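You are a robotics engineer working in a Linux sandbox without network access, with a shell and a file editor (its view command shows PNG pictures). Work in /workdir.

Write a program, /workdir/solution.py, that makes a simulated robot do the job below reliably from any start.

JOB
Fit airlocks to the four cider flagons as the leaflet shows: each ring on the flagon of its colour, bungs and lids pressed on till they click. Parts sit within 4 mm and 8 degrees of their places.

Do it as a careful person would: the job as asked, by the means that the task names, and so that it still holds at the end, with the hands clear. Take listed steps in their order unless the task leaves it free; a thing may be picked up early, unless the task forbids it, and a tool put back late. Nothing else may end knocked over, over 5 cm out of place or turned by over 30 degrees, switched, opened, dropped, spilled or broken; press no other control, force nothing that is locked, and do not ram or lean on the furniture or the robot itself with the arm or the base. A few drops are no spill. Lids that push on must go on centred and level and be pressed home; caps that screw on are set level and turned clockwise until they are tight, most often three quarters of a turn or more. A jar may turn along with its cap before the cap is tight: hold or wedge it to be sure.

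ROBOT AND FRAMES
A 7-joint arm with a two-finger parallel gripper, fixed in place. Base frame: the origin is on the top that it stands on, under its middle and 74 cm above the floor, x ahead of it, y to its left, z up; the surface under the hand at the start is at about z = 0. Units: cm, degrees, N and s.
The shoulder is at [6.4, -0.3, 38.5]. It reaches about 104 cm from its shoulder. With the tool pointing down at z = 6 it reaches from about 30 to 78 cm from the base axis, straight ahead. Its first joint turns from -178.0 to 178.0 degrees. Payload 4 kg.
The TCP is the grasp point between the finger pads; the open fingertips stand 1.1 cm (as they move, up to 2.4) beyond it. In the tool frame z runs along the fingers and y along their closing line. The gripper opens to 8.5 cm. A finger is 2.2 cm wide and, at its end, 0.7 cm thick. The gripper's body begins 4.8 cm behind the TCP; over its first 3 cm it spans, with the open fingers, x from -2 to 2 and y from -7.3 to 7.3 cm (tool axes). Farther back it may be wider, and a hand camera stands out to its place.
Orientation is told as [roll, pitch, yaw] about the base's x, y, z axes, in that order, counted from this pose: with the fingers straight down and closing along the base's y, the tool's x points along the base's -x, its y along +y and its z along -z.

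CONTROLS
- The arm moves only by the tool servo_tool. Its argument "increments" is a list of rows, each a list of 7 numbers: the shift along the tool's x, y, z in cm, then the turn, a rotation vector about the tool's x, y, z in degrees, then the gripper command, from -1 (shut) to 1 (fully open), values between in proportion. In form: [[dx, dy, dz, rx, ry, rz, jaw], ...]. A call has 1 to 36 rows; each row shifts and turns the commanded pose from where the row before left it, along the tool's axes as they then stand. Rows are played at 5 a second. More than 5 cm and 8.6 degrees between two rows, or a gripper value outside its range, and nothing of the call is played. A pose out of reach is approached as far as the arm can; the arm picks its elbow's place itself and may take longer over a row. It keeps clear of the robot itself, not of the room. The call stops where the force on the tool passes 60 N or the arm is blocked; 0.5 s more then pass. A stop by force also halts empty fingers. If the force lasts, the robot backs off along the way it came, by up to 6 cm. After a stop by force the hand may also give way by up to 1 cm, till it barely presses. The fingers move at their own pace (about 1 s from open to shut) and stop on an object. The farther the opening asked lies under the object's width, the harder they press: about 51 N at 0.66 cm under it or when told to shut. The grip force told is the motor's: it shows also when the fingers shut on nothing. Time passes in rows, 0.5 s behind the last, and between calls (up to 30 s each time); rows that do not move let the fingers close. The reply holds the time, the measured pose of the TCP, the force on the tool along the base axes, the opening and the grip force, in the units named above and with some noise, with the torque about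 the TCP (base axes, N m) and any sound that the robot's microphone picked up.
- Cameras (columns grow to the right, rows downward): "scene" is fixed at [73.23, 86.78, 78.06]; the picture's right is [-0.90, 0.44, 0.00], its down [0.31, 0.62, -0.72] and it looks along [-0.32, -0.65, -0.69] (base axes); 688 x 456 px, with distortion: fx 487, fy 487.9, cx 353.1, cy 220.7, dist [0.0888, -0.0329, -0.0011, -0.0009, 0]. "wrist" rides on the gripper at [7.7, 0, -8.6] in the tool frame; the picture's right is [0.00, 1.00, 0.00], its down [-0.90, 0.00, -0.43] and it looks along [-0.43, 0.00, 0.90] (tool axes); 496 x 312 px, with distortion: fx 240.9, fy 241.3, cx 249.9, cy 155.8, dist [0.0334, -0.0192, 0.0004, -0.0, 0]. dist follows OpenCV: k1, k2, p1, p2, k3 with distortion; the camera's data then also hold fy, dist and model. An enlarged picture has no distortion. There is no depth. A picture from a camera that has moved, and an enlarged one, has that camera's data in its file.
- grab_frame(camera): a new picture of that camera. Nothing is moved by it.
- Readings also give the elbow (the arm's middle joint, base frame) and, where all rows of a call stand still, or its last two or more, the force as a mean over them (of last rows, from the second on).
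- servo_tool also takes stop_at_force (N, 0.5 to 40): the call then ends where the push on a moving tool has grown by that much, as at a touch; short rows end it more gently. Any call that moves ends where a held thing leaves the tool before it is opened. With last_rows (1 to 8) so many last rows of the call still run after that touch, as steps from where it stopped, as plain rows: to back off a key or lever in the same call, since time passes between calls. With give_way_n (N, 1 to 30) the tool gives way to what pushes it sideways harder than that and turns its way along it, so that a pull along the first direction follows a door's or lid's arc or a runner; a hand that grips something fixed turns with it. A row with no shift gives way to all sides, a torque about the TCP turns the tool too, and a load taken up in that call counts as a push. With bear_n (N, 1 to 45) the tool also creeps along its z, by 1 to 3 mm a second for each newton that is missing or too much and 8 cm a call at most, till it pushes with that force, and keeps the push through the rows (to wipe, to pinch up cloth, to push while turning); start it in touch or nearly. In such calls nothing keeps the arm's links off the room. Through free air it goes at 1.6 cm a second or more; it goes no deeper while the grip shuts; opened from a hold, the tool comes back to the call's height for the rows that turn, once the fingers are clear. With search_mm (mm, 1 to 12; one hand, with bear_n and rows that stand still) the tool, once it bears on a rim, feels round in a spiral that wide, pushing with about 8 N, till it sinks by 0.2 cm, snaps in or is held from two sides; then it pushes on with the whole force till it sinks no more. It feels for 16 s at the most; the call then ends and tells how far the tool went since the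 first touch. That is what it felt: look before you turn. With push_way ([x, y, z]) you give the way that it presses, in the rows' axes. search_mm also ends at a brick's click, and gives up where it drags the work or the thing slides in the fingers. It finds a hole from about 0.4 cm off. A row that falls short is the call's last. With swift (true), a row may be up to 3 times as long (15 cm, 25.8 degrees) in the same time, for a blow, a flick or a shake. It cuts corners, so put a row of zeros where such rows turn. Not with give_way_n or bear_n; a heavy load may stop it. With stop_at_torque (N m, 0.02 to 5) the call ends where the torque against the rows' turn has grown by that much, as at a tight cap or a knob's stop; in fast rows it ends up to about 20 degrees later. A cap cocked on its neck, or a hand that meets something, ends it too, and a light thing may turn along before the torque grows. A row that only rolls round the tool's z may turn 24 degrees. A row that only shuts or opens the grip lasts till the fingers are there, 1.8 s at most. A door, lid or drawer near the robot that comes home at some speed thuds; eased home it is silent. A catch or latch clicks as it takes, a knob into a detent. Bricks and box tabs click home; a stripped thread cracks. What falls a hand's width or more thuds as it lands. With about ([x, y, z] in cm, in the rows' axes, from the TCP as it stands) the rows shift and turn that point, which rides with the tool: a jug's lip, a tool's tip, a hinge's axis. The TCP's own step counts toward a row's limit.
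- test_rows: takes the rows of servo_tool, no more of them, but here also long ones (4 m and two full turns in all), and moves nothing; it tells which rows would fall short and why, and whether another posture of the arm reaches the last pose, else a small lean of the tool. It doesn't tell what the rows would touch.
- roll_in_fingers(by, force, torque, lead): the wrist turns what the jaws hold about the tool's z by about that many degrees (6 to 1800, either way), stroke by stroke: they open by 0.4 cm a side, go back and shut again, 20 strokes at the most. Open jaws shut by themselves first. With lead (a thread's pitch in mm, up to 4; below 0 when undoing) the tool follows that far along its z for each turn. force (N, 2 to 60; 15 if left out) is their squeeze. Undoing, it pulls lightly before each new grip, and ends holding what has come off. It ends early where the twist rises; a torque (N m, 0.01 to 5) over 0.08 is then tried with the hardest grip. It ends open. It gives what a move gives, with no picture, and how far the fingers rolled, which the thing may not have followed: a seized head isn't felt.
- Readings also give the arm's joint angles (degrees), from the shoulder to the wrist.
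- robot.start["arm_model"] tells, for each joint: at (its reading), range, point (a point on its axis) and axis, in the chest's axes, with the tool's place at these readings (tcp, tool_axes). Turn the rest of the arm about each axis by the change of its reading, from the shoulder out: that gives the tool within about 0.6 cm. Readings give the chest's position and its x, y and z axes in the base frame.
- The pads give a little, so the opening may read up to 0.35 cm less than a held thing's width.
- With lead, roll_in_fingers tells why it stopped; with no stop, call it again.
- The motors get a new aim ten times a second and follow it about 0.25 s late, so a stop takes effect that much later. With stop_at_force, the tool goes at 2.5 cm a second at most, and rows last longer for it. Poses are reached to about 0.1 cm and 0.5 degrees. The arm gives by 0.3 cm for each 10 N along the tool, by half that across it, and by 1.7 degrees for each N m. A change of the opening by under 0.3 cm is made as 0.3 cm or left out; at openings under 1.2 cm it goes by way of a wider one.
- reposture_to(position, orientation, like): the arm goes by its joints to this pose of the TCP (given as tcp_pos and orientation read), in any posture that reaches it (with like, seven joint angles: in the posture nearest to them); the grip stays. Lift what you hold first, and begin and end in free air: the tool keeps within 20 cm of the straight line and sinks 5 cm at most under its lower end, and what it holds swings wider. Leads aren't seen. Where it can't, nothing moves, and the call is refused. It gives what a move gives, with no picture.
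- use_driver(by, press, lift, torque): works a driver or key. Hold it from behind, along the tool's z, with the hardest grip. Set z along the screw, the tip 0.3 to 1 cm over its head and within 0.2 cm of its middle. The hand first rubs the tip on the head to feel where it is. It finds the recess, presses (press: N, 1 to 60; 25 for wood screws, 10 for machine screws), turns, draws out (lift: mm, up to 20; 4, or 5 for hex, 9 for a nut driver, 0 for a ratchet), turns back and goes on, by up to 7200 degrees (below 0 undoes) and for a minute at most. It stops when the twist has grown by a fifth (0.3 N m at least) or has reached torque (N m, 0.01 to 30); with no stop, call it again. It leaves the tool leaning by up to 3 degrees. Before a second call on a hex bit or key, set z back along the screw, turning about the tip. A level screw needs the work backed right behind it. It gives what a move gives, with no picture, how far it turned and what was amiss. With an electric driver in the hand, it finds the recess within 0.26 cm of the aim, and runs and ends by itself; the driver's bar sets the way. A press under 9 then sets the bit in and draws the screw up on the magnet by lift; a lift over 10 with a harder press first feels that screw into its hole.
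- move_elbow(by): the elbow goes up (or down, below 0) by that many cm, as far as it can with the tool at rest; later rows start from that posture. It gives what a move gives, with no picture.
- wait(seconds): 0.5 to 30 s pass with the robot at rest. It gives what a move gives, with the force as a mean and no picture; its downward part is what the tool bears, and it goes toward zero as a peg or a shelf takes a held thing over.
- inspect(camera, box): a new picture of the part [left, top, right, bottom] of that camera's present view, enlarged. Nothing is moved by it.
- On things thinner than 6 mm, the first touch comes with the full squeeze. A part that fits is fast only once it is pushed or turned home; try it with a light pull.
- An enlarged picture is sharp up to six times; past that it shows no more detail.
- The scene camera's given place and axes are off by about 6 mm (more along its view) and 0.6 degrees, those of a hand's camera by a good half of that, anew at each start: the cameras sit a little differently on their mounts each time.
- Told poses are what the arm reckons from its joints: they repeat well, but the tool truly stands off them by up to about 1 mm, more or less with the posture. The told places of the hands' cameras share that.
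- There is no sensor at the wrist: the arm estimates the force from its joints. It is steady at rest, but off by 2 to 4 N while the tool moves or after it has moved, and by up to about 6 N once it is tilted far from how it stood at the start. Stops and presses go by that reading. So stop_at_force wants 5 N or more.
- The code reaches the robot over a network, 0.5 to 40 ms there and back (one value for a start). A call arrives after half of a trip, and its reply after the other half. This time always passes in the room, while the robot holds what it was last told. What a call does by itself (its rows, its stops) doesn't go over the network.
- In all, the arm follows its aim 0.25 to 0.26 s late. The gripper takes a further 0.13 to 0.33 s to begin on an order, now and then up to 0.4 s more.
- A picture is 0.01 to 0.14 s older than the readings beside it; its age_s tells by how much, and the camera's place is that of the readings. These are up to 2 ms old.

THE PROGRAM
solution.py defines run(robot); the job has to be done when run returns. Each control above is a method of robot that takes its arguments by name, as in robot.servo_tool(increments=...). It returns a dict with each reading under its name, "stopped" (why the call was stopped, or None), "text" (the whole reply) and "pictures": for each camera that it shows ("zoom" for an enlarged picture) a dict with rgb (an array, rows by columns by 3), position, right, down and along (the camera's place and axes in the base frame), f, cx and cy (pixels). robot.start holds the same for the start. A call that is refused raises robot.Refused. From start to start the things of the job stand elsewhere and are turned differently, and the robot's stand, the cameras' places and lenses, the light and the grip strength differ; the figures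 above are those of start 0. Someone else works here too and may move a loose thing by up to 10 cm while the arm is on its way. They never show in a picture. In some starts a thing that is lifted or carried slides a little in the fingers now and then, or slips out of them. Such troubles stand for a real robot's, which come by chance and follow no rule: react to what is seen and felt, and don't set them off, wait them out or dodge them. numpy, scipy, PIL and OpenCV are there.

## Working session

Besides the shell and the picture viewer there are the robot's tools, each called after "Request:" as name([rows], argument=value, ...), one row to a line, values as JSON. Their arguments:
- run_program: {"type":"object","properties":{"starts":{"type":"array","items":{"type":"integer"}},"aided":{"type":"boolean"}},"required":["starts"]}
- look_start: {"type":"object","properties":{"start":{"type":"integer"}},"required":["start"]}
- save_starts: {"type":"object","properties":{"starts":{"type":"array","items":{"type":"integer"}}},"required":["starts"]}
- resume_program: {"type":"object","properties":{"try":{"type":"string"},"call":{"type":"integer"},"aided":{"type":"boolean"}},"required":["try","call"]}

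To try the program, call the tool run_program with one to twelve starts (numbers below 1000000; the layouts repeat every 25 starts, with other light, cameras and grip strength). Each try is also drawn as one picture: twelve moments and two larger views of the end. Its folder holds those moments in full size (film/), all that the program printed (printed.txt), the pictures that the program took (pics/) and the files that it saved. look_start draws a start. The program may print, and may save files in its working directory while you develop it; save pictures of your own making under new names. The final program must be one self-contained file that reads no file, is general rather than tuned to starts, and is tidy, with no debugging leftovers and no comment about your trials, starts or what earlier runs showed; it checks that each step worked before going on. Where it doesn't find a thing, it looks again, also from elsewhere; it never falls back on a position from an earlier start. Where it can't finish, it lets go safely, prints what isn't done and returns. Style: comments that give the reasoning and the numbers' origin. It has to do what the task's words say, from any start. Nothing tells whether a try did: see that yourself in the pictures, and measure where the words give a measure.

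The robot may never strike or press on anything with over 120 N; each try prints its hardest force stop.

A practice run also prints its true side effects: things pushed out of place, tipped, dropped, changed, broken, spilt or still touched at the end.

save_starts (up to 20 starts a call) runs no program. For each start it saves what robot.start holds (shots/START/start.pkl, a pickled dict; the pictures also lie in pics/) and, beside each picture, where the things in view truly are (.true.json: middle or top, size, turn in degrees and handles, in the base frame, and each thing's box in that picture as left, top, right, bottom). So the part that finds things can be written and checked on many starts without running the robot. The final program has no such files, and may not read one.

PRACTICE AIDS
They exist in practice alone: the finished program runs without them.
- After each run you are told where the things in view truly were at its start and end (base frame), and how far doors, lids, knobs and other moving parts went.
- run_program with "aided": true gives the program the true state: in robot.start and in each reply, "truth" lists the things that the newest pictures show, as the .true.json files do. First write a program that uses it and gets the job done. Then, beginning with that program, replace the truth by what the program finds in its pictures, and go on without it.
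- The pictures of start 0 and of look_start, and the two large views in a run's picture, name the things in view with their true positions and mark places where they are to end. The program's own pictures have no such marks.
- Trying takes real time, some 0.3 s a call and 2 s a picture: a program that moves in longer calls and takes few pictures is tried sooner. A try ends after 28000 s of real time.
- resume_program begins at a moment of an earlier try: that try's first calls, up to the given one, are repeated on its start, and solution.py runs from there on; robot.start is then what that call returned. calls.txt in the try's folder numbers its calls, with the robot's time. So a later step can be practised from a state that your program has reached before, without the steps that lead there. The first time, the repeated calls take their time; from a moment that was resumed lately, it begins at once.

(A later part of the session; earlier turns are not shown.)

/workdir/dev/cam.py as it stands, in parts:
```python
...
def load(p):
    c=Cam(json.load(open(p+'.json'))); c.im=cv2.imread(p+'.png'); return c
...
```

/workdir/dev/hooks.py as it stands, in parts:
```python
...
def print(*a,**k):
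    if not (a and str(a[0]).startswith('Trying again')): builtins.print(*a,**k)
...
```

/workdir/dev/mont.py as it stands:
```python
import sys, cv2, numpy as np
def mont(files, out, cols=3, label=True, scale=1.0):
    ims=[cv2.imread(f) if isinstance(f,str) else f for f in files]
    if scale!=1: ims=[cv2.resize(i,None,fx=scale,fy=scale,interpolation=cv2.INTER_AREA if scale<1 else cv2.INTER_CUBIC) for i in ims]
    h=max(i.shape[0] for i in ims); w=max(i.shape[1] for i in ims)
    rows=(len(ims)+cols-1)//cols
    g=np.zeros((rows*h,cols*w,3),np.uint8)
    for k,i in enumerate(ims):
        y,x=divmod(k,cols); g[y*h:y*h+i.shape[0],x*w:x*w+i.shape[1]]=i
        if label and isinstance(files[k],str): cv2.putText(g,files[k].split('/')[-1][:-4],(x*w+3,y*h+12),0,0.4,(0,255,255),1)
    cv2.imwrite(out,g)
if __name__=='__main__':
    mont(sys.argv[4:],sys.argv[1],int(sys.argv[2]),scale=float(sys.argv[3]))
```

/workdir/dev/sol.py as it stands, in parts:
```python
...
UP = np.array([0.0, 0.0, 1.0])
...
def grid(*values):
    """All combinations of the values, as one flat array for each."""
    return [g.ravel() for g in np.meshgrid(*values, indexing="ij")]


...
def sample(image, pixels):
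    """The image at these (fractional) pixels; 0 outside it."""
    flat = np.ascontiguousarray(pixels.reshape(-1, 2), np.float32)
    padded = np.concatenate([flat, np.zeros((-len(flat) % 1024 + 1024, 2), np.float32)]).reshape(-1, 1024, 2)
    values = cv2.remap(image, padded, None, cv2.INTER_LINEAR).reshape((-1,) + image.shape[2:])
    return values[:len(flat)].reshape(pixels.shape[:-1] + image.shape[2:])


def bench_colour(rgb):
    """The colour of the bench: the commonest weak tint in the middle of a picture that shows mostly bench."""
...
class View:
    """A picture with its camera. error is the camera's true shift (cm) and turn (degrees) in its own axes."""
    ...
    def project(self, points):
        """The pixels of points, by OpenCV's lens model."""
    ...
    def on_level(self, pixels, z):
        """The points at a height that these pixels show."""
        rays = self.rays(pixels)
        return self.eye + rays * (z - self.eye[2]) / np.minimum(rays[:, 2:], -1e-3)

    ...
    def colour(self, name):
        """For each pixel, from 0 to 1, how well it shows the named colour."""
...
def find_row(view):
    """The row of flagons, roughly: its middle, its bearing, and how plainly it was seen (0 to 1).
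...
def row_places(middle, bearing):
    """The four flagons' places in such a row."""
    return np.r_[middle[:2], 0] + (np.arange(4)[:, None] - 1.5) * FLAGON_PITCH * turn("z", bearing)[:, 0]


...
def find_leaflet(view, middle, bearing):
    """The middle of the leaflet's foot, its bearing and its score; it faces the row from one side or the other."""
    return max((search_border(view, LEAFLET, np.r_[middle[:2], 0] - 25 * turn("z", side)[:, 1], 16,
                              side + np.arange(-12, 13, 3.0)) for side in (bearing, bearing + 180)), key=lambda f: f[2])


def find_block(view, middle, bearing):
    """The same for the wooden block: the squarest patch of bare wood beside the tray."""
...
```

```bash
cd /workdir && cat src/5_parts.py
```

```text
# ---------------------------------------------------------------------------------------------------------
# The parts, and what is known of the whole bench
# ---------------------------------------------------------------------------------------------------------

# Scores: parts in plain sight get about 1, those in glare or shade down to 0.6, chance finds seldom more than that.
LIKELY, SURE = 0.58, 0.8
ENLARGED = 20  # pixels to the cm: wide pictures show fewer, enlarged ones more
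BADGE_SLOPE = 0.36  # plain plastic shows about half of this slope, the seam and the dots two to four times it


@dataclass(eq=False)
class Part:
    """A part as last seen: origin is the middle of its foot."""
    shape: Shape
    colour: str
    origin: np.ndarray
    axis: np.ndarray
    score: float = 0.0  # how plainly it was seen, 0 to 1
    detail: float = 0.0  # pixels to the cm in the best picture of it
    certain: bool = False  # whether it is beyond doubt that it is this part, and which way up it lies
    tries: int = 0  # how often the hand has gone for it
    span: float = 0.0  # its width between the fingers, in a hold

    def __str__(self):
        return f"{self.colour} ring" if self.shape is RING else self.shape.name

    @property
    def tilt(self):
        return angle_between(self.axis, UP)

    @property
    def upright(self):
        return self.axis[2] > 0.99

    @property
    def frame(self):
        return np.column_stack([*across(self.axis), self.axis])

    @property
    def middle(self):
        return self.origin + self.axis * self.shape.height / 2

    @property
    def ground(self):
        """The point under its middle that is level with its lowest point."""
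        ends = (*self.shape.rims, (0, 0), (0, self.shape.height))
        lowest = min(z * self.axis[2] - radius * np.hypot(*self.axis[:2]) for radius, z in ends)
        return np.r_[self.middle[:2], self.origin[2] + lowest]

    def placed(self, points):
        """Points that are told in its own frame."""
        return self.origin + points @ self.frame.T

    @property
    def marks(self):
        """Points at which its colour shows from above."""
        fallen = self.axis[2] < 0.5 and self.shape.fallen_marks
        return self.placed(circles(fallen[int(self.axis[2] < -0.5)] if fallen else self.shape.marks, 10))

    @property
    def body(self):
        """The part as an obstacle."""
        if abs(self.axis[2]) > 0.99:
            ends = [sorted(self.origin[2] + self.axis[2] * np.array(wall[1:])) for wall in self.shape.walls]
            return Obstacles([(*self.origin[:2], wall[0], *z) for wall, z in zip(self.shape.walls, ends)])
        return Obstacles([], [(self.origin + self.axis * (low + high) / 2, self.frame, np.r_[r, r, (high - low) / 2])
                              for r, low, high in self.shape.walls])

    @property
    def balls(self):
        """Balls (x, y, z, radius) that fill its walls."""
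        points = circles([(r - 0.45, z) for r, low, high in self.shape.walls
                          for z in np.linspace(low + 0.45, high - 0.45, 2 + int((high - low) / 3))], 10)
        return np.c_[self.placed(points), np.full(len(points), 0.5)]

    def moved(self, origin, axis=None):
        """The part in another pose."""
        return replace(self, origin=origin, axis=self.axis if axis is None else axis)

    def carried(self, pos, axes):
        """A part that is told in the tool frame, in the base frame."""
        return self.moved(pos + axes @ self.origin, axes @ self.axis)

    def held(self, pos, axes):
        """The inverse of carried()."""
        return self.moved((self.origin - pos) @ axes, self.axis @ axes)

    def laid(self, ground, axis):
        """The part with that axis, resting over that point."""
        return self.moved(self.origin + ground - self.moved(self.origin, axis).ground, axis)

    def flipped(self):
        """The part in the same place, with its top and its foot swapped."""
        return self.moved(self.origin + self.axis * self.shape.height, -self.axis)

    def overlaps(self, other):
        """Whether the two take up the same room, so that only one of them can be there."""
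        core = np.vstack([(self.marks + self.middle) / 2, self.middle])
        return other.body.distance(core).min() < 0 or np.linalg.norm(self.middle - other.middle) < 1.9

    def spill(self, view, others):
        """How much of its colour a picture shows just outside the part, where there should be none."""
        skin = self.placed(circles([(r + 0.7, z) for r, low, high in self.shape.walls
                                    for z in (low - 0.3, (low + high) / 2, high + 0.3)], 16))
        halo = skin[cv2.convexHull(np.float32(view.project(skin)), returnPoints=False).ravel()]
        halo = halo[~hidden(view, halo, others)]
        colour = view.colour(self.colour if self.colour in HUES else "plastic")
        return sample(colour, view.project(halo)).sum() / max(len(halo), 1)

    def shows_in(self, view, others):
        """Whether a picture should show nearly all of it."""
        rim = self.middle + circles([(self.shape.radius, 0)], 8)
        return hidden(view, np.vstack([self.marks, rim]), others).mean() < 0.15

    def badge_in(self, view, others):
        """Above 0 if an enlarged picture shows the pattern by its top, below 0 if that place is seen to be plain."""
        local = circles(self.shape.badge, 60)
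        points, on_top = self.placed(local), local[0, 2] == self.shape.height
        normals = self.axis if on_top else unit(local * [1, 1, 0]) @ self.frame.T
        seen = points[((unit(view.eye - points) * normals).sum(1) > 0.45) & ~hidden(view, points, others)]
        if len(seen) < 15:
            return 0.0
        xx, _, yy = sample(view.slopes(1.0), view.project(seen)).T
        return np.log(np.percentile(np.sqrt(xx + yy), 88) / BADGE_SLOPE)

    def sought(self, view, reach, others):
        """The part, shifted over the bench by up to reach to where its edges and its colour fit a picture best."""
        marks = self.marks[~hidden(view, self.marks)] - self.origin

        def fill(origin, shifts):
            colour = sample(view.colour(self.colour), view.shifted(origin + marks, shifts))
            return 0.2 + 0.8 * colour.sum(1) / max(len(marks), 1)

        origin, score = best_shift(self.shape, view, self.origin, self.frame, reach, others, fill)
        score *= (1 - self.moved(origin).spill(view, others)) / self.shape.plainness
        return replace(self, origin=origin, score=score, detail=view.scale(self.middle))


def measure(part, view, others, ways, pivot, spread, shape=None, squash=np.eye(3)):
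    """A part's pose fitted to an enlarged picture, and the share of its outline that was found there.

    It may shift along the three ways, and turn at the pivot about the last of them and about the line square to
    that and to its axis; spread tells how far for each of these five. The first two shifts and the first turn
    are searched that far, the rest is only refined. squash is what a grip does to a soft part.
    """
    shape, side = shape or part.shape, unit(np.cross(ways[2], part.axis) + 1e-6 * ways[0])

    def pose(x):
        turned = rotation(x[3] * ways[2] + x[4] * side)
        return pivot + x[:3] @ ways + turned @ (part.origin - pivot), squash @ turned @ part.frame

    def refined(x, rounds):
        for reaches in rounds:  # what is hidden is worked out anew in between
            edges = outline(shape, view, *pose(x), others)
            if len(edges.points) < 20:
                return 0.0, x
            x, (share,) = fit_edges([edges], lambda x: [pose(x)], x, spread, reaches)
        return share, x

    searched = []
    for angle in 3.0 * np.arange(-(spread[3] // 3), spread[3] // 3 + 1):
        origin, frame = pose(np.array([0, 0, 0, angle, 0]))
        found, score = best_shift(shape, view, origin, frame, spread[0], others, ways=ways[:2])
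        searched.append((score, np.r_[ways @ (found - origin), angle, 0]))
    # A round thing's many edges lie close together and a fit can catch on the wrong ones, so it is begun from the
    # best finds and from where the part is expected. Of fits that are about as good, the one nearest that wins.
    starts = [x for _, x in sorted(searched, key=lambda f: -f[0])[:4]]
    starts += [np.r_[shift, 0, 0, 0] for shift in 0.13 * np.array([(0, 0), (1, 0), (-1, 0), (0, 1), (0, -1)])]
    fits = [refined(x, ((11, 7, 4.5), (3, 2, 2))) for x in starts] + [refined(x, ((4, 3), (2, 2))) for x in starts[:5]]
    share, x = max(fits, key=lambda f: f[0] - 0.1 * np.linalg.norm(f[1] / np.maximum(spread, 0.3)))
    origin, frame = pose(x)
    return part.moved(origin, unit(frame[:, 2])), share


def directions(tilts, step):
    """Axes at these angles from upright, about step degrees apart all round."""
    counts = [max(round(360 * np.sin(np.radians(tilt)) / step), 1) for tilt in tilts]
    return [axis for tilt, count in zip(tilts, counts)
            for axis in turn("z", np.arange(count) * 360 / count) @ turn("y", tilt) @ UP]


def recognise(part, wide, close, others):
    """How a part lies, whichever way that is, from wide and enlarged pictures from two sides.

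    Its score is then the share of its outline that the enlarged pictures show.
    """
    shape = part.shape

    def tried(ground, axis, reach):
        found = part.laid(ground, axis).sought(wide[0], reach, others)
        return replace(found, score=found.score + sum(found.sought(view, 0.4, others).score for view in wide[1:]))

    def refined(guess):
        """A part that can rest at this tilt is kept at it; any other leans on something, at a tilt of its own."""
        rests = min(abs(guess.tilt - tilt) for tilt in shape.tilts) < 1
        side = across(guess.axis)[0]
        nods = [0] if rests else [0, -7, 7]
        guess = max((tried(guess.ground, turn("z", by) @ rotation(nod * side) @ guess.axis, 0.5)
                     for by, nod in product((0, -4, 4, -8, 8), nods)), key=lambda p: p.score)

        def poses(x):
            axis = turn("z", x[3]) @ rotation(x[4] * side) @ guess.axis
            origin, frame = guess.laid(guess.ground + x[:3], axis).origin, swing(guess.axis, axis) @ guess.frame
            return [(origin, frame), (origin + x[5:], frame)][:len(close)]

        # The arm's errors differ from one side to the other, so the second picture may be off by a mm or two.
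        spread = (0.4, 0.4, 0.5 if part.ground[2] > 1 else 0.001, 4, 0.2 if rests else 4, *[0.1] * 3)
        first = best_shift(shape, close[0], guess.origin, guess.frame, 0.5, others)[0]
        second = best_shift(shape, close[-1], first, guess.frame, 0.3, others)[0]
        fits = []
        for x, coarse in ((np.zeros(8), (11, 7, 4)), (np.r_[first - guess.origin, 0, 0, second - first], (5, 3))):
            for reaches in (coarse, (3, 2, 2)):
                edges = [outline(shape, view, *pose, others) for view, pose in zip(close, poses(x))]
                x, shares = fit_edges(edges, poses, x, spread, reaches)
            fits.append((np.mean(shares), *poses(x)[0]))
        share, origin, frame = max(fits, key=lambda f: f[0])
        return replace(guess, origin=origin, axis=frame[:, 2], score=share - (0 if rests else 0.06))

    leaning = [tilt for tilt in range(15, max(shape.tilts), 20) if min(abs(tilt - t) for t in shape.tilts) > 5]
    guesses = []
    for tilts, count in [([tilt], 3) for tilt in shape.tilts] + [(leaning, 4)]:
        guesses += sorted((tried(part.ground, axis, 1.8) for axis in directions(tilts, 18)),
                          key=lambda p: -p.score)[:count]
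    best = max(map(refined, guesses), key=lambda p: p.score)
    if shape.badge:
        both = (best, refined(best.flipped()))
        note('rec',[(round(q.tilt),round(float(q.score),2),[round(float(q.badge_in(v,others)),1) for v in close]) for q in both])
        # The picture from above counts most: in a slanted one, other edges get into the badge's place.
        best = max(both, key=lambda p: p.score + sum(w * p.badge_in(v, others) for w, v in zip((0.3, 0.08), close)))
    return replace(best, detail=2 * ENLARGED, certain=True)


def spot(view, known, fixtures, missing):
    """The parts in a picture, other than the known ones: each patch of a part's colour is tried for that part.

    For the colours in `missing`, poorer finds count too, and so do those on top of the tray or the block.
    """
    scale = view.focal[0] / view.eye[2]
    seeds = []
    for shape in PARTS:
        for colour in shape.colours:
            blur = (0.7 if shape is RING else 0.5) * shape.radius * scale  # enough to fill a ring's hole
            patch = cv2.GaussianBlur(view.colour(colour), (0, 0), blur)
            peaks = (patch > 0.15) & (patch >= cv2.dilate(patch, np.ones((int(2 * scale) | 1,) * 2)))
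            labels, count = ndimage.label(peaks)
            seeds += [(shape, colour, np.array(p[::-1]))
                      for p in ndimage.center_of_mass(peaks, labels, range(1, count + 1))]
    found = []
    for shape, colour, pixel in seeds:
        ray = view.rays(pixel)[0]
        if ray[2] > -0.45:
            continue
        line = view.eye + ray * (np.arange(0.3, 22, 0.4)[:, None] - view.eye[2]) / ray[2]
        if any(part.body.distance(line).min() < 0.3 for part in known):
            continue
        level = 0.0
        if hidden(view, line[2:3], fixtures)[0]:
            level = line[fixtures.distance(line) < 0, 2].max(initial=0.0) + 0.2
            if colour not in missing or not BLOCK_TOP - 0.3 < level < TRAY[2] + 0.3:
                continue
        tries = []
        for axis in directions(shape.tilts, 20):
            part = Part(shape, colour, np.zeros(3), UP).laid(level * UP, axis)
            middle = part.marks.mean(0)
            part = part.moved(part.origin + view.on_level(pixel, middle[2])[0] - middle)
            tries.append(part.sought(view, 0.9 * shape.radius, fixtures))
            tries[-1].score *= 1.0 if part.upright else 0.9  # of many tries, one fits by chance
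            if tries[0].score > SURE or len(tries) > 8 and max(t.score for t in tries) < 0.13:
                break
        best = max(tries, key=lambda t: t.score)
        if abs(best.axis[2]) < 0.5 and best.score > 0.25:
            tries = [best.laid(best.ground, axis) for axis in turn("z", range(-12, 13, 4)) @ best.axis]
            best = max((t.sought(view, 0.5, fixtures) for t in tries), key=lambda t: t.score)
            best.score *= 0.9
        found.append(best)
    parts = []
    for part in sorted(found, key=lambda p: -p.score):
        rivals = sum((p.body for p in parts), Obstacles())
        # Half of an upright part is enough to know it by; but a piece of anything fits one of the other poses.
        shown = (hidden(view, part.marks, fixtures + rivals).mean() < 0.5
                 and (part.upright or part.colour in missing or part.shows_in(view, fixtures)))
        free = fixtures.distance(part.middle) > 0 and not any(part.overlaps(p) for p in parts + known)
        enough = 0.6 * LIKELY if part.colour in missing else LIKELY
        if part.score > enough and shown and free and np.linalg.norm(part.middle - SHOULDER) < ARM_REACH:
            parts.append(part)
    return parts


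@dataclass(eq=False)
class Flagon:
    """A flagon with the colour of its band, and the parts that are on it and checked."""
    colour: str
    place: np.ndarray
    fitted: list = field(default_factory=list)


class Bench:
    """Where things are. The loose parts are kept up to date from every wide picture."""

    def __init__(self, middle, bearing, leaflet, block):
        self.flagons = [Flagon("", place) for place in row_places(middle, bearing)]
        self.leaflet, self.block = leaflet, block  # each a place and a bearing
        self.loose = []
        self.dismissed = []  # finds that a close look showed to be no parts
        self.felt = Obstacles()  # where the fingers met something that the pictures didn't show

    @property
    def row(self):
        """The tray's middle and axes."""
        places = np.array([f.place for f in self.flagons])
        return places.mean(0), turn("z", np.degrees(np.arctan2(*(places[3] - places[0])[1::-1])))

    def fixtures(self, without=None):
        """All that isn't loose; of one flagon the neck and what is fitted to it may be left out."""
        middle, axes = self.row
        foot, facing = self.leaflet[0], turn("z", self.leaflet[1])
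        boxes = [*((middle + tray * UP / 2, axes, tray * [1, 1, 0.5]) for tray in (TRAY, TRAY_FOOT)),
                 (self.block[0] + BLOCK_TOP * UP / 2, turn("z", self.block[1]), np.array([6.1, 6.1, BLOCK_TOP / 2])),
                 (foot + facing @ [0, -7.8, 13.0], facing @ turn("x", -60), np.array([21.3, 15.4, 0.5])),
                 (foot + facing @ [0, -10, 0], facing, np.array([21.3, 10, 0.3])),  # the leaflet's base
                 (foot + facing @ [0, -36, 50], facing, np.array([200, 10, 150]))]  # the wall, a little behind that
        solid = STAND + Obstacles([], boxes)
        for flagon in self.flagons:
            steps = [(FLAGON_RADIUS, 9.0), (3.6, 9.8)] + ([] if flagon is without else [(2.6, 10.3), (1.9, NECK_TOP)])
            solid += Obstacles([(*flagon.place[:2], radius, 0, top) for radius, top in steps])
            solid = sum((part.body for part in flagon.fitted if flagon is not without), solid)
        return solid

    def obstacles(self, part=None, flagon=None):
        """Everything but one loose part and the top of one flagon: that given, or else that on which the part sits."""
        if part and not flagon:
            flagon = next((f for f in self.flagons if np.hypot(*(f.place - part.middle)[:2]) < 2.5), None)
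        return sum((p.body for p in self.loose if p is not part), self.fixtures(flagon) + self.felt)

    def free_places(self):
        """Places on the bench with room for the hand all round, at an easy reach; the best come first."""
        middle, axes = self.row
        places = middle + np.column_stack(grid(np.arange(-44, 45, 4.0), np.arange(-16, 25, 4.0), [0])) @ axes.T
        room = np.minimum(self.obstacles().distance(places + 2 * UP), self.fixtures().distance(places + 9 * UP) - 3)
        merit = np.minimum(room, 13) - 0.2 * np.abs(np.linalg.norm(places, axis=1) - 50)
        chosen = []
        for i in np.argsort(-merit):
            if room[i] > 6 and all(np.linalg.norm(places[i] - place) > 15 for place in chosen):
                chosen.append(places[i])
        return chosen

    def airspace(self):
        """What to keep 3 cm clear of on the way. Parts get moved, so a cup may stand anywhere; over it 1.6 will do."""
        return self.fixtures() + Obstacles([(0, 0, 200, 0, CUP.height - 1.4)])

    def update(self, view, missing=()):
        """Checks the loose parts against a wide picture: those that have gone are struck off, new ones are added."""
        doubted = []
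        for part in self.loose:
            others = self.obstacles(part)
            detail = view.scale(part.middle) * max(unit(view.eye - part.middle)[2], 0)
            if detail > min(0.5 * part.detail, 5) and part.shows_in(view, others):
                again = part.sought(view, 0.8, others)
                # What an enlarged picture has shown is given up only if hardly anything of it is left.
                if again.score < (0.5 * LIKELY if part.detail > ENLARGED else SURE):
                    doubted.append((part, again))
                if again.score > LIKELY and again.detail > 0.9 * part.detail:
                    part.origin, part.score, part.detail = again.origin, again.score, again.detail
        known = [p for p in self.loose if all(p is not part for part, _ in doubted)]
        new = spot(view, known + self.dismissed, self.fixtures(), missing)
        for part, again in doubted:
            rivals = [p for p in new if p.overlaps(part) or hidden(view, part.marks, p.body).mean() > 0.5]
            likely = again.score > 0.7 * LIKELY or part.colour in missing and again.score > 0.5 * LIKELY
            if likely and all(again.score > p.score - 0.08 for p in rivals):
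                known.append(part)
                new = [p for p in new if p not in rivals]
        self.loose = known + new
```

```bash
cd /workdir && cat dev/hooks.py dev/drop.py dev/askew.py dev/build.sh dev/final.sh dev/t_rig.py; ls runs | tail -30; ls shots
```

```text
import pickle,time,traceback
np.set_printoptions(precision=2,suppress=True,linewidth=200)
LOG=[]; OUT=open('dev.txt','w'); FIT=[]; DATA=[]; TRUTH=[]
SKIP=('t','tcp_pos','orientation','ft_force','mean force','wrist_torque','grip_width','finger_force','joint angles','elbow','chest position','chest axes')
import builtins
def print(*a,**k):
    if not (a and str(a[0]).startswith('Trying again')): builtins.print(*a,**k)
def note(*a,data=None,text=None):
    if a[0]=='examine' and TRUTH and TRUTH[-1][1]:
        m=data[1].middle; x=min(TRUTH[-1][1],key=lambda x:np.linalg.norm(x['centre']-m))
        a+=('TRUE',x['name'].split()[-1],round(float(np.linalg.norm(x['centre']-m)),2),x['tilt'])
    a=[round(float(x),2) if isinstance(x,(float,np.floating)) else (x[:70] if isinstance(x,str) else x) for x in a]
    if text: a.append([l[:330] for l in text.split('\n') if l.split(':')[0] not in SKIP and 'joints allow' not in l and not l.startswith('truth')])
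    print(f"[{FIT[0].arm.reply['t']:.0f}|{len(LOG)}]" if FIT else '',*a,file=OUT,flush=True)
    if data: DATA.append((a[0],len(LOG),[(p.shape.name,p.colour,p.origin.copy(),p.axis.copy()) for p in data]))
_wrap=Eyes.wrap
def _logged(self,picture):
    import sys
    fr=sys._getframe(2)
    p=dict(picture); p['rgb']=np.asarray(p['rgb'],np.uint8)
    LOG.append((fr.f_code.co_name,p,self.arm.pos,self.arm.axes,self.arm.width)); return _wrap(self,picture)
Eyes.wrap=_logged
class Spy:
    def __init__(s,r): s.r=r
    def __getattr__(s,n):
        f=getattr(s.r,n)
        if n not in('grab_frame','inspect'): return f
        def g(**k):
            o=f(**k); TRUTH.append((len(LOG)+1,o.get('truth'))); return o
        return g
_str=Arm.straighten
def _s(self,o): note('STRAIGHTEN',self.aim[0],self.pos,text=self.reply['text']); return _str(self,o)
Arm.straighten=_s
_read=Arm.read
def _r(self,reply):
    o=_read(self,reply)
    for l in reply.get('text','').split('\n'):
        if l.startswith('heard') and 'snap' not in l and FIT: note('HEARD',l,self.pos)
    if FIT and reply.get('stopped') and ('60' in str(reply['stopped']) or 'block' in str(reply['stopped'])): note('STOP',str(reply['stopped']),self.pos,self.force,[f.name for f in traceback.extract_stack()[-6:-1]])
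    return o
Arm.read=_r
_init=Fitter.__init__
def _i(self,r): _init(self,r); FIT.append(self)
Fitter.__init__=_i
_survey=Fitter.survey
def _sv(self):
    _survey(self); b=self.bench
    note('survey',self.eyes.error,[(x.colour,x.place[:2].round(1).tolist()) for x in b.flagons],[sum(p.shape is s for p in b.loose) for s in PARTS],[(str(p),p.middle.round(1).tolist(),round(float(p.score),2)) for p in b.loose if p.axis[2]<.9])
Fitter.survey=_sv
_run=run
def run(robot):
    t=time.time()
    try: _run(Spy(robot))
    except Exception: print(traceback.format_exc(),file=OUT); print('CRASH')
    f=FIT[0]; note('real',time.time()-t,'cpu',time.process_time(),[len(x.fitted) for x in f.bench.flagons])
    pickle.dump(dict(log=LOG,data=DATA,truth=TRUTH,bench=f.eyes.bench,error=f.eyes.error,necks=[x.place for x in f.bench.flagons]),open('log.pkl','wb'))

RNG=np.random.default_rng(int(time.time()*1e3)%2**31); CD=[None]; PDROP=0.12
_pick=Fitter.pick
def _p(self,part,held,reach):
    CD[0]=int(RNG.integers(4,28)) if RNG.random()<PDROP*(1 if part.upright and part.tries==0 else .3) else None
    return _pick(self,part,held,reach)
Fitter.pick=_p
def _servo(s,increments,**k):
    arm=FIT[0].arm
    if arm.load is None or k or CD[0] is None:
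        if k and arm.load is not None: CD[0]=None
        return s.r.servo_tool(increments=increments,**k)
    if CD[0]>=len(increments):
        CD[0]-=len(increments); return s.r.servo_tool(increments=increments)
    n=CD[0]; CD[0]=None; jaw=increments[0][6]; name=str(FIT[0].held); kind=FIT[0].held.shape.name
    rows=(increments[:n]+[r[:6]+[min(1,jaw+.3)] for r in (increments[n:]+[[0]*7]*3)[:3]])[-36:] if n<33 else increments[:33]+[[0]*6+[min(1,jaw+.3)]]*3
    s.r.servo_tool(increments=rows)
    o=dict(s.r.servo_tool(increments=[[0]*6+[jaw]]*12)); o['stopped']='dropped by test'
    tr=s.r.grab_frame(camera='scene').get('truth') or []
    known=[p.middle for p in FIT[0].bench.loose]+[p.middle for f in FIT[0].bench.flagons for p in f.fitted]
    mid,ax=FIT[0].bench.row
    note('DROP',name,'from',((np.array(o['tcp_pos'])-mid)@ax).round().tolist(),[(x['name'].split()[-1],((x['centre']-mid)@ax).round(1).tolist(),x['tilt']) for x in tr if min(np.linalg.norm(x['centre']-m) for m in known)>1.0])
    return o
Spy.servo_tool=_servo

_set_on=Fitter.set_on; PASK=0.15
def _so(self,flagon):
    arm,shape=self.arm,self.held.shape
    if shape is CUP or RNG.random()>PASK*(2 if shape is LID else 1): return _set_on(self,flagon)
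    reach=self.reach_flagon(self.held,flagon)
    if reach is None: return _set_on(self,flagon)
    self.look_at_flagon(flagon,reach); reach=self.reach_flagon(self.held,flagon,[reach.spin]) or reach
    off=turn('z',RNG.uniform(0,360))@[RNG.uniform(.2,.45),0,0]; depth=shape.entry-shape.release
    arm.settle(reach.pos+off+(depth+.7)*UP,reach.axes,.13); arm.line(reach.pos+off+(depth+.05)*UP,step=.2,stop_at_force=6)
    note('ASKEW',shape.name,off)
    return self.let_go(reach.opening,reach.pos+reach.back+2*UP)
Fitter.set_on=_so
#!/bin/bash
cd /workdir; cat src/[0-9]*.py "$@" > solution.py; python3 -m py_compile solution.py; cat src/[0-9]*.py > dev/sol.py
#!/bin/bash
cd /workdir; cat src/[0-9]*.py | grep -v '^ *note(' > solution.py; python3 -m py_compile solution.py
awk 'length>120 {print "long", FNR, length}' solution.py; grep -n 'note(' solution.py
import sys,glob,os; sys.path.insert(0,'/workdir/dev')
from logs import *
from multiprocessing import Pool
def one(s):
    st=pickle.load(open(f'shots/{s}/start.pkl','rb')); p=st['pictures']['scene']; v=View(p,bench_colour(p['rgb']))
    o,b,sc=find_row(v); L=find_leaflet(v,o,b); B=find_block(v,o,b)
    T=json.load(open(glob.glob(f'shots/{s}/pics/*scene*.true.json')[0])); T=T if isinstance(T,list) else T.get('things',T)
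    def near(n,x):
        c=[np.linalg.norm(np.array(t.get('centre',t.get('middle',t.get('top'))))[:2]-x[:2]) for t in T if n in t['name']]; return round(min(c),1) if c else None
    R=turn('z',L[1]); m=np.r_[o,0]
    return s,round(sc,2),round(L[2],2),round(B[2],2),'err',near('tray',o),near('block',B[0]),'leaf',((L[0]-m)@R)[:2].round(1),round((b-L[1]+90)%180-90,1),'block',((B[0]-m)@R)[:2].round(1),'tray',o.round(),round(L[1]),np.round(p['position']).tolist()
if __name__=='__main__':
    for r in Pool(2).map(one,sorted(map(int,os.listdir('shots')))): print(*r)
013_start25
013_start26
013_start27
013_start28
013_start29
013_start31
013_start32
013_start33
013_start34
013_start35
013_start36
013_start37
014_start51
014_start52
014_start53
014_start55
014_start56
014_start58
014_start59
014_start60
014_start61
014_start62
015_start75
015_start78
015_start79
015_start81
015_start82
015_start84
015_start85
015_start87
0
1
10
11
12
2
3
4
5
6
7
8
9
```

```bash
cd /workdir && OMP_NUM_THREADS=1 python3 dev/t_rig.py; cat dev/logs.py dev/v2.py; cat runs/015_start75/dev.txt; python3 -c "
import json,glob
for f in sorted(glob.glob('runs/015_start75/pics/*.json'))[:12]:
    d=json.load(open(f)); print(f, d if 'true' not in f and 0 else (d.get('position') if isinstance(d,dict) else ''))
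"
```

```text
0 0.7 0.86 0.85 err None None leaf [ -1.6 -27.6] 1.0 block [28.5 -8.9] tray [43. 12.] 44 [73.0, 87.0, 78.0]
1 0.66 0.69 0.86 err None None leaf [ -3.1 -25.3] -3.5 block [ 28.8 -10.7] tray [51.  9.] 48 [75.0, 74.0, 83.0]
2 0.69 0.85 0.85 err None None leaf [ -6.5 -25.5] 0.0 block [29.2 -9.5] tray [ 33. -23.] 0 [134.0, 24.0, 108.0]
3 0.7 0.87 0.86 err None None leaf [ -2.7 -27.6] 2.0 block [28.9 -8.2] tray [52. 10.] 43 [81.0, 82.0, 81.0]
4 0.63 0.9 0.85 err None None leaf [  1.4 -26. ] -3.5 block [27.6 -9.7] tray [53. 27.] 47 [72.0, 109.0, 114.0]
5 0.69 0.86 0.81 err None None leaf [ -0.9 -25.4] 1.0 block [27.9 -8.7] tray [42.  3.] 44 [81.0, 68.0, 75.0]
6 0.65 0.89 0.84 err None None leaf [  1.9 -25.6] -2.5 block [27.7 -9.8] tray [46.  7.] 46 [76.0, 67.0, 90.0]
7 0.62 0.79 0.81 err None None leaf [ -6.3 -26.7] 2.0 block [29.4 -8.5] tray [54. 16.] 223 [125.0, 33.0, 88.0]
8 0.64 0.89 0.85 err None None leaf [ -1.9 -25.9] -0.5 block [28.5 -8.6] tray [54. 11.] 44 [72.0, 93.0, 120.0]
9 0.73 0.9 0.82 err None None leaf [  0.7 -26.7] 1.5 block [29.1 -8.4] tray [44. 19.] 44 [75.0, 94.0, 77.0]
10 0.69 0.85 0.83 err None None leaf [ -4.2 -25.5] -3.5 block [ 27.3 -10.3] tray [52. 21.] 47 [55.0, 121.0, 114.0]
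11 0.64 0.85 0.85 err None None leaf [  3.4 -21.6] 2.0 block [29.5 -7.9] tray [41.  1.] 42 [42.0, 69.0, 91.0]
12 0.73 0.88 0.84 err None None leaf [ -0.5 -25.9] 1.5 block [28.1 -9.3] tray [37.  1.] 45 [52.0, 89.0, 118.0]
import sys,pickle,time,json; sys.path.insert(0,'/workdir/dev')
import sol; sol.note=lambda *a,**k:None
from sol import *
from mont import mont
np.set_printoptions(precision=3,suppress=True,linewidth=170)
def views(path,tag,err=np.zeros(6)):
    d=pickle.load(open(path,'rb'))
    return [View(p,d['bench']['scene' if t=='scene' else 'wrist'],err,None if t=='scene' else finger_shade(pos,ax,w)) for t,p,pos,ax,w in d['log'] if t==tag],d
def show(v,items,k=1.5):
    im=cv2.resize(v.rgb.astype(np.uint8)[:,:,::-1].copy(),None,fx=k,fy=k,interpolation=cv2.INTER_CUBIC)
    for sh,o,f in items:
        ol=outline(sh,v,o,f)
        for u in (ol.pixels(o,f)[0]+.5)*k-.5: cv2.circle(im,tuple(np.round(u*16).astype(int)),6,(0,255,0),-1,cv2.LINE_AA,4)
    return im
import sys; sys.path.insert(0,'/workdir/dev')
from logs import *
# v2.py COLS run:start:idx,idx ...
ims=[]
for a in sys.argv[2:]:
    r,s,idx=a.split(':'); d=pickle.load(open(f'runs/{r}_start{s}/log.pkl','rb'))
    for i in map(int,idx.split(',')):
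        t,p,pos,ax,w=d['log'][i-1]
        im=np.ascontiguousarray(p['rgb'][:,:,::-1]); cv2.putText(im,f's{s} {i} {t}',(3,14),0,.5,(0,255,255),1); ims.append(im)
mont(ims,'/tmp/m.png',int(sys.argv[1]))
[0|0] rig 0.0 0.03 0.04
[14|1] rig 0.23 0.27 0.39
[26|2] rig 0.28 0.71 0.84
[40|3] rig 0.32 0.18 0.83
runs/015_start75/pics/000_scene.json [83.17, 161.61, 102.09]
runs/015_start75/pics/000_wrist.json [46.57, 0.91, 39.8]
runs/015_start75/pics/001_scene.json [83.17, 161.61, 102.09]
runs/015_start75/pics/005_scene.json [83.17, 161.61, 102.09]
runs/015_start75/pics/006_wrist.json [33.55, -33.31, 53.67]
runs/015_start75/pics/009_scene.json [83.17, 161.61, 102.09]
runs/015_start75/pics/010_wrist.json [47.38, 0.06, 53.66]
runs/015_start75/pics/013_scene.json [83.17, 161.61, 102.09]
runs/015_start75/pics/014_wrist.json [30.47, 36.37, 53.67]
```

Request:
save_starts(starts=[75,100,101,102,103,104,105,106,107,108,109,110,111,112,125,126,127,128,129,130])

```text
shots/75: start.pkl, pics/000_scene.true.json, pics/000_wrist.true.json
shots/100: start.pkl, pics/000_scene.true.json, pics/000_wrist.true.json
shots/101: start.pkl, pics/000_scene.true.json, pics/000_wrist.true.json
shots/102: start.pkl, pics/000_scene.true.json, pics/000_wrist.true.json
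shots/103: start.pkl, pics/000_scene.true.json, pics/000_wrist.true.json
shots/104: start.pkl, pics/000_scene.true.json, pics/000_wrist.true.json
shots/105: start.pkl, pics/000_scene.true.json, pics/000_wrist.true.json
shots/106: start.pkl, pics/000_scene.true.json, pics/000_wrist.true.json
shots/107: start.pkl, pics/000_scene.true.json, pics/000_wrist.true.json
shots/108: start.pkl, pics/000_scene.true.json, pics/000_wrist.true.json
shots/109: start.pkl, pics/000_scene.true.json, pics/000_wrist.true.json
shots/110: start.pkl, pics/000_scene.true.json, pics/000_wrist.true.json
shots/111: start.pkl, pics/000_scene.true.json, pics/000_wrist.true.json
shots/112: start.pkl, pics/000_scene.true.json, pics/000_wrist.true.json
shots/125: start.pkl, pics/000_scene.true.json, pics/000_wrist.true.json
shots/126: start.pkl, pics/000_scene.true.json, pics/000_wrist.true.json
shots/127: start.pkl, pics/000_scene.true.json, pics/000_wrist.true.json
shots/128: start.pkl, pics/000_scene.true.json, pics/000_wrist.true.json
shots/129: start.pkl, pics/000_scene.true.json, pics/000_wrist.true.json
shots/130: start.pkl, pics/000_scene.true.json, pics/000_wrist.true.json
```

```bash
cd /workdir && cat > /tmp/a.py <<'E'
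import sys,glob,os; sys.path.insert(0,'/workdir/dev')
from logs import *
ims=[];ims2=[]
for s in [75]+list(range(100,113))+list(range(125,131)):
    st=pickle.load(open(f'shots/{s}/start.pkl','rb'))
    for k,L,sz in (('scene',ims,(344,228)),('wrist',ims2,(344,216))):
        p=st['pictures'][k]; im=cv2.resize(np.ascontiguousarray(np.asarray(p['rgb'],np.uint8)[:,:,::-1]),sz,interpolation=cv2.INTER_AREA); cv2.putText(im,str(s),(3,14),0,.5,(0,255,255),1); L.append(im)
    print(s,np.round(st['pictures']['scene']['position']),st['tcp_pos'],st['orientation'])
mont(ims,'/tmp/m.png',4); mont(ims2,'/tmp/m2.png',4)
E
python3 /tmp/a.py; cat shots/100/pics/000_scene.true.json | head -c 900
```

```text
75 [ 83. 162. 102.] [54.28, 0.76, 31.08] [-0.1, 0.0, 0.1]
100 [ 38. 119. 103.] [51.14, 32.68, 31.4] [0.0, 0.0, 0.0]
101 [ 60.  99. 112.] [52.82, 12.87, 35.46] [0.0, 0.0, -0.1]
102 [120.  20. 122.] [18.35, -39.5, 32.33] [0.0, 0.0, 0.0]
103 [77. 72. 93.] [54.35, 0.54, 32.66] [0.0, 0.0, 0.0]
104 [74. 75. 93.] [33.15, 43.07, 32.91] [0.0, 0.0, 0.0]
105 [ 59.  77. 125.] [44.65, 30.99, 38.05] [0.0, 0.0, 0.0]
106 [38. 87. 79.] [43.26, 17.88, 34.47] [0.0, 0.0, 0.0]
107 [ 32. -32.  94.] [48.09, 25.33, 37.16] [0.0, -0.1, 0.1]
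108 [65. 83. 83.] [53.17, -15.12, 36.74] [-0.1, 0.1, 0.3]
109 [83. 91. 76.] [42.53, 11.32, 29.78] [0.0, 0.0, 0.0]
110 [ 88. 101.  69.] [33.3, 31.68, 37.24] [0.0, 0.0, 0.0]
111 [45. 60. 99.] [26.57, 37.52, 35.75] [0.0, 0.0, -0.1]
112 [ 55.  95. 111.] [42.66, 16.15, 38.25] [0.0, 0.0, 0.0]
125 [41. 74. 98.] [45.63, -9.79, 34.49] [0.0, -0.1, 0.0]
126 [63. 75. 86.] [42.61, 25.08, 40.31] [0.0, 0.0, 0.0]
127 [114.   5.  81.] [42.14, -34.29, 39.68] [-0.1, 0.0, 0.0]
128 [79. 75. 89.] [41.57, 35.0, 31.85] [0.0, 0.0, 0.0]
129 [ 62. 112. 114.] [18.34, 42.18, 32.22] [0.0, 0.0, 0.0]
130 [ 88. 118. 135.] [47.56, 26.33, 37.15] [0.0, -0.1, 0.0]
{"time_s": 0.0, "things": [{"name": "neck ring", "centre": [37.1, -16.7, 0.6], "size": [5.2, 5.2, 1.2], "yaw": 121.0, "tilt": 0, "foot_top_z": [0.0, 1.2], "box": [407, 159, 428, 175]}, {"name": "airlock cup", "centre": [62.8, 14.6, 3.9], "size": [3.4, 3.4, 7.8], "yaw": 31.0, "tilt": 0, "foot_top_z": [0.0, 7.8], "box": [296, 212, 311, 241]}, {"name": "float bell", "centre": [20.9, 25.5, 1.7], "size": [2.1, 2.1, 3.3], "yaw": 18.0, "tilt": 0, "foot_top_z": [0.0, 3.3], "box": [478, 277, 490, 293]}, {"name": "neck ring", "centre": [18.0, -3.9, 0.6], "size": [5.2, 5.2, 1.2], "yaw": 55.0, "tilt": 0, "foot_top_z": [0.0, 1.2], "box": [480, 194, 503, 211]}, {"name": "airlock cup", "centre": [74.7, 42.6, 1.7], "size": [3.4, 3.4, 7.8], "yaw": -24.0, "tilt": 90, "foot_top_z": [-0.4, 3.8], "box": [203, 310, 236, 344]}, {"name": "float bell", "centre": [45.4, -3.1, 1.7], "size": [2.1, 2.1, 3.3], "yaw":
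```

View /tmp/m.png

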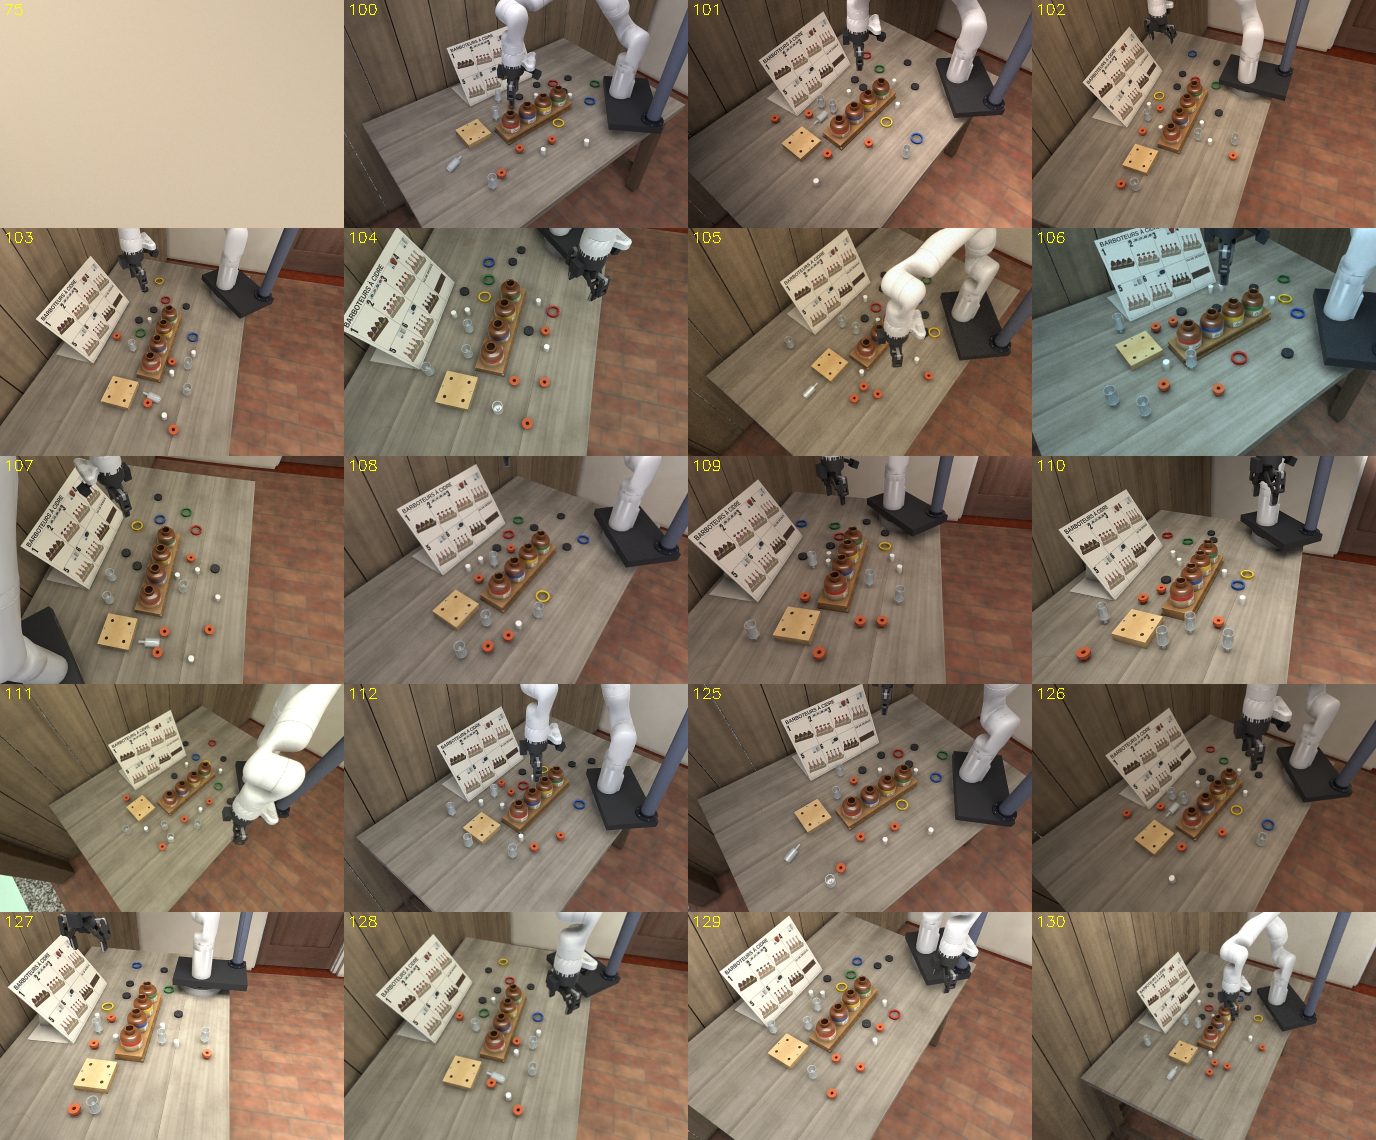

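```bash
cd /workdir && cat > /tmp/a.py <<'E'
import sys,glob,os; sys.path.insert(0,'/workdir/dev')
from logs import *
from multiprocessing import Pool
def one(s):
    st=pickle.load(open(f'shots/{s}/start.pkl','rb')); p=st['pictures']['scene']; v=View(p,bench_colour(p['rgb']))
    o,b,sc=find_row(v); L=find_leaflet(v,o,b); B=find_block(v,o,b)
    focus=v.on_level(v.middle,0)[0]
    v.colour('red'); bal=v.cache['balanced']
    pl=row_places(o,b)+12.7*UP
    g=[round(float(sample(bal[...,1],v.project(q+np.column_stack(grid(np.arange(-.9,1,.3),np.arange(-.9,1,.3),[0])))).min()),2) for q in pl]
    return s,round(sc,2),round(L[2],2),round(B[2],2),'tray',o.round(),round(b),'focus',focus[:2].round(),'hand',np.round(st['tcp_pos'][:2]),g
if __name__=='__main__':
    for r in Pool(2).map(one,sorted(map(int,os.listdir('shots')))): print(*r)
E
OMP_NUM_THREADS=1 python3 /tmp/a.py; python3 -c "
import json
T=json.load(open('/workdir/shots/100/pics/000_scene.true.json'))['things']; print(sorted(set(t['name'] for t in T)))"
```

```text
0 0.7 0.86 0.85 tray [43. 12.] 45 focus [37. 14.] hand [30. 35.] [0.15, 0.13, 0.13, 0.11]
1 0.66 0.69 0.86 tray [51.  9.] 45 focus [52.  4.] hand [43. 26.] [0.15, 0.13, 0.14, 0.14]
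2 0.69 0.85 0.85 tray [ 33. -23.] 0 focus [ 24. -15.] hand [ 28. -41.] [0.17, 0.16, 0.13, 0.1]
3 0.7 0.87 0.86 tray [52. 10.] 45 focus [43. 13.] hand [47. 27.] [0.14, 0.13, 0.14, 0.12]
4 0.63 0.9 0.85 tray [53. 27.] 44 focus [45. 32.] hand [50.  1.] [0.14, 0.15, 0.17, 0.19]
5 0.69 0.86 0.81 tray [42.  3.] 45 focus [42. -2.] hand [ 44. -27.] [0.19, 0.16, 0.16, 0.15]
6 0.65 0.89 0.84 tray [46.  7.] 44 focus [44. 11.] hand [39. 32.] [0.11, 0.12, 0.12, 0.14]
7 0.62 0.79 0.81 tray [54. 16.] 45 focus [55. 13.] hand [ 53. -10.] [0.04, 0.04, 0.04, 0.04]
8 0.64 0.89 0.85 tray [54. 11.] 44 focus [52.  8.] hand [48. 17.] [0.17, 0.12, 0.15, 0.17]
9 0.73 0.9 0.82 tray [44. 19.] 45 focus [36. 17.] hand [14. 44.] [0.17, 0.14, 0.12, 0.11]
10 0.69 0.85 0.83 tray [52. 21.] 44 focus [64. 15.] hand [57. -2.] [0.2, 0.17, 0.15, 0.14]
11 0.64 0.85 0.85 tray [41.  1.] 44 focus [46.  3.] hand [ 45. -11.] [0.19, 0.18, 0.16, 0.13]
12 0.73 0.88 0.84 tray [37.  1.] 46 focus [45. -8.] hand [ 37. -31.] [0.16, 0.15, 0.14, 0.14]
75 0.0 0.03 0.04 tray [0. 0.] 0 focus [37.  0.] hand [54.  1.] [0.99, 0.99, 0.99, 1.0]
100 0.75 0.66 0.84 tray [44. 11.] 45 focus [51.  6.] hand [51. 33.] [0.17, 0.16, 0.12, 0.12]
101 0.71 0.87 0.86 tray [54. 11.] 44 focus [52.  8.] hand [53. 13.] [0.13, 0.14, 0.12, 0.11]
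102 0.66 0.89 0.86 tray [ 35. -23.] 0 focus [ 26. -14.] hand [ 18. -40.] [0.17, 0.17, 0.16, 0.14]
103 0.64 0.86 0.83 tray [52. 14.] 44 focus [44. 14.] hand [54.  1.] [0.12, 0.11, 0.12, 0.15]
104 0.63 0.86 0.86 tray [52. 26.] 44 focus [48. 33.] hand [33. 43.] [0.12, 0.14, 0.17, 0.19]
105 0.35 0.36 0.53 tray [-11.  28.] 66 focus [51.  2.] hand [45. 31.] [0.6, 0.55, 0.61, 0.71]
106 0.78 0.69 0.84 tray [45.  5.] 45 focus [49.  9.] hand [43. 18.] [0.17, 0.15, 0.13, 0.15]
107 0.58 0.78 0.82 tray [54. 14.] 46 focus [61. 13.] hand [48. 25.] [0.1, 0.11, 0.1, 0.1]
108 0.7 0.89 0.83 tray [51. 12.] 44 focus [50.  8.] hand [ 53. -15.] [0.15, 0.14, 0.13, 0.16]
109 0.71 0.88 0.85 tray [43. 19.] 45 focus [35. 20.] hand [43. 11.] [0.14, 0.12, 0.12, 0.11]
110 0.76 0.9 0.84 tray [52. 19.] 45 focus [42.  9.] hand [33. 32.] [0.19, 0.17, 0.16, 0.15]
111 0.56 0.88 0.85 tray [39.  1.] 45 focus [45.  5.] hand [27. 38.] [0.16, 0.15, 0.17, 0.17]
112 0.7 0.88 0.84 tray [38. -2.] 45 focus [45. -9.] hand [43. 16.] [0.16, 0.15, 0.14, 0.13]
125 0.67 0.89 0.86 tray [45. 13.] 44 focus [51. 11.] hand [ 46. -10.] [0.13, 0.15, 0.16, 0.16]
126 0.68 0.75 0.86 tray [51. 11.] 45 focus [52.  3.] hand [43. 25.] [0.14, 0.13, 0.14, 0.14]
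127 0.72 0.86 0.85 tray [ 34. -22.] 0 focus [30. -7.] hand [ 42. -34.] [0.2, 0.18, 0.18, 0.17]
128 0.62 0.84 0.87 tray [51. 12.] 46 focus [44. 14.] hand [42. 35.] [0.14, 0.13, 0.12, 0.12]
129 0.68 0.88 0.86 tray [53. 25.] 46 focus [45. 30.] hand [18. 42.] [0.15, 0.15, 0.15, 0.14]
130 0.52 0.89 0.84 tray [49.  6.] 44 focus [48. -6.] hand [48. 26.] [0.39, 0.13, 0.12, 0.67]
['airlock cup', 'airlock lid', 'float bell', 'neck ring', 'rubber bung']
```

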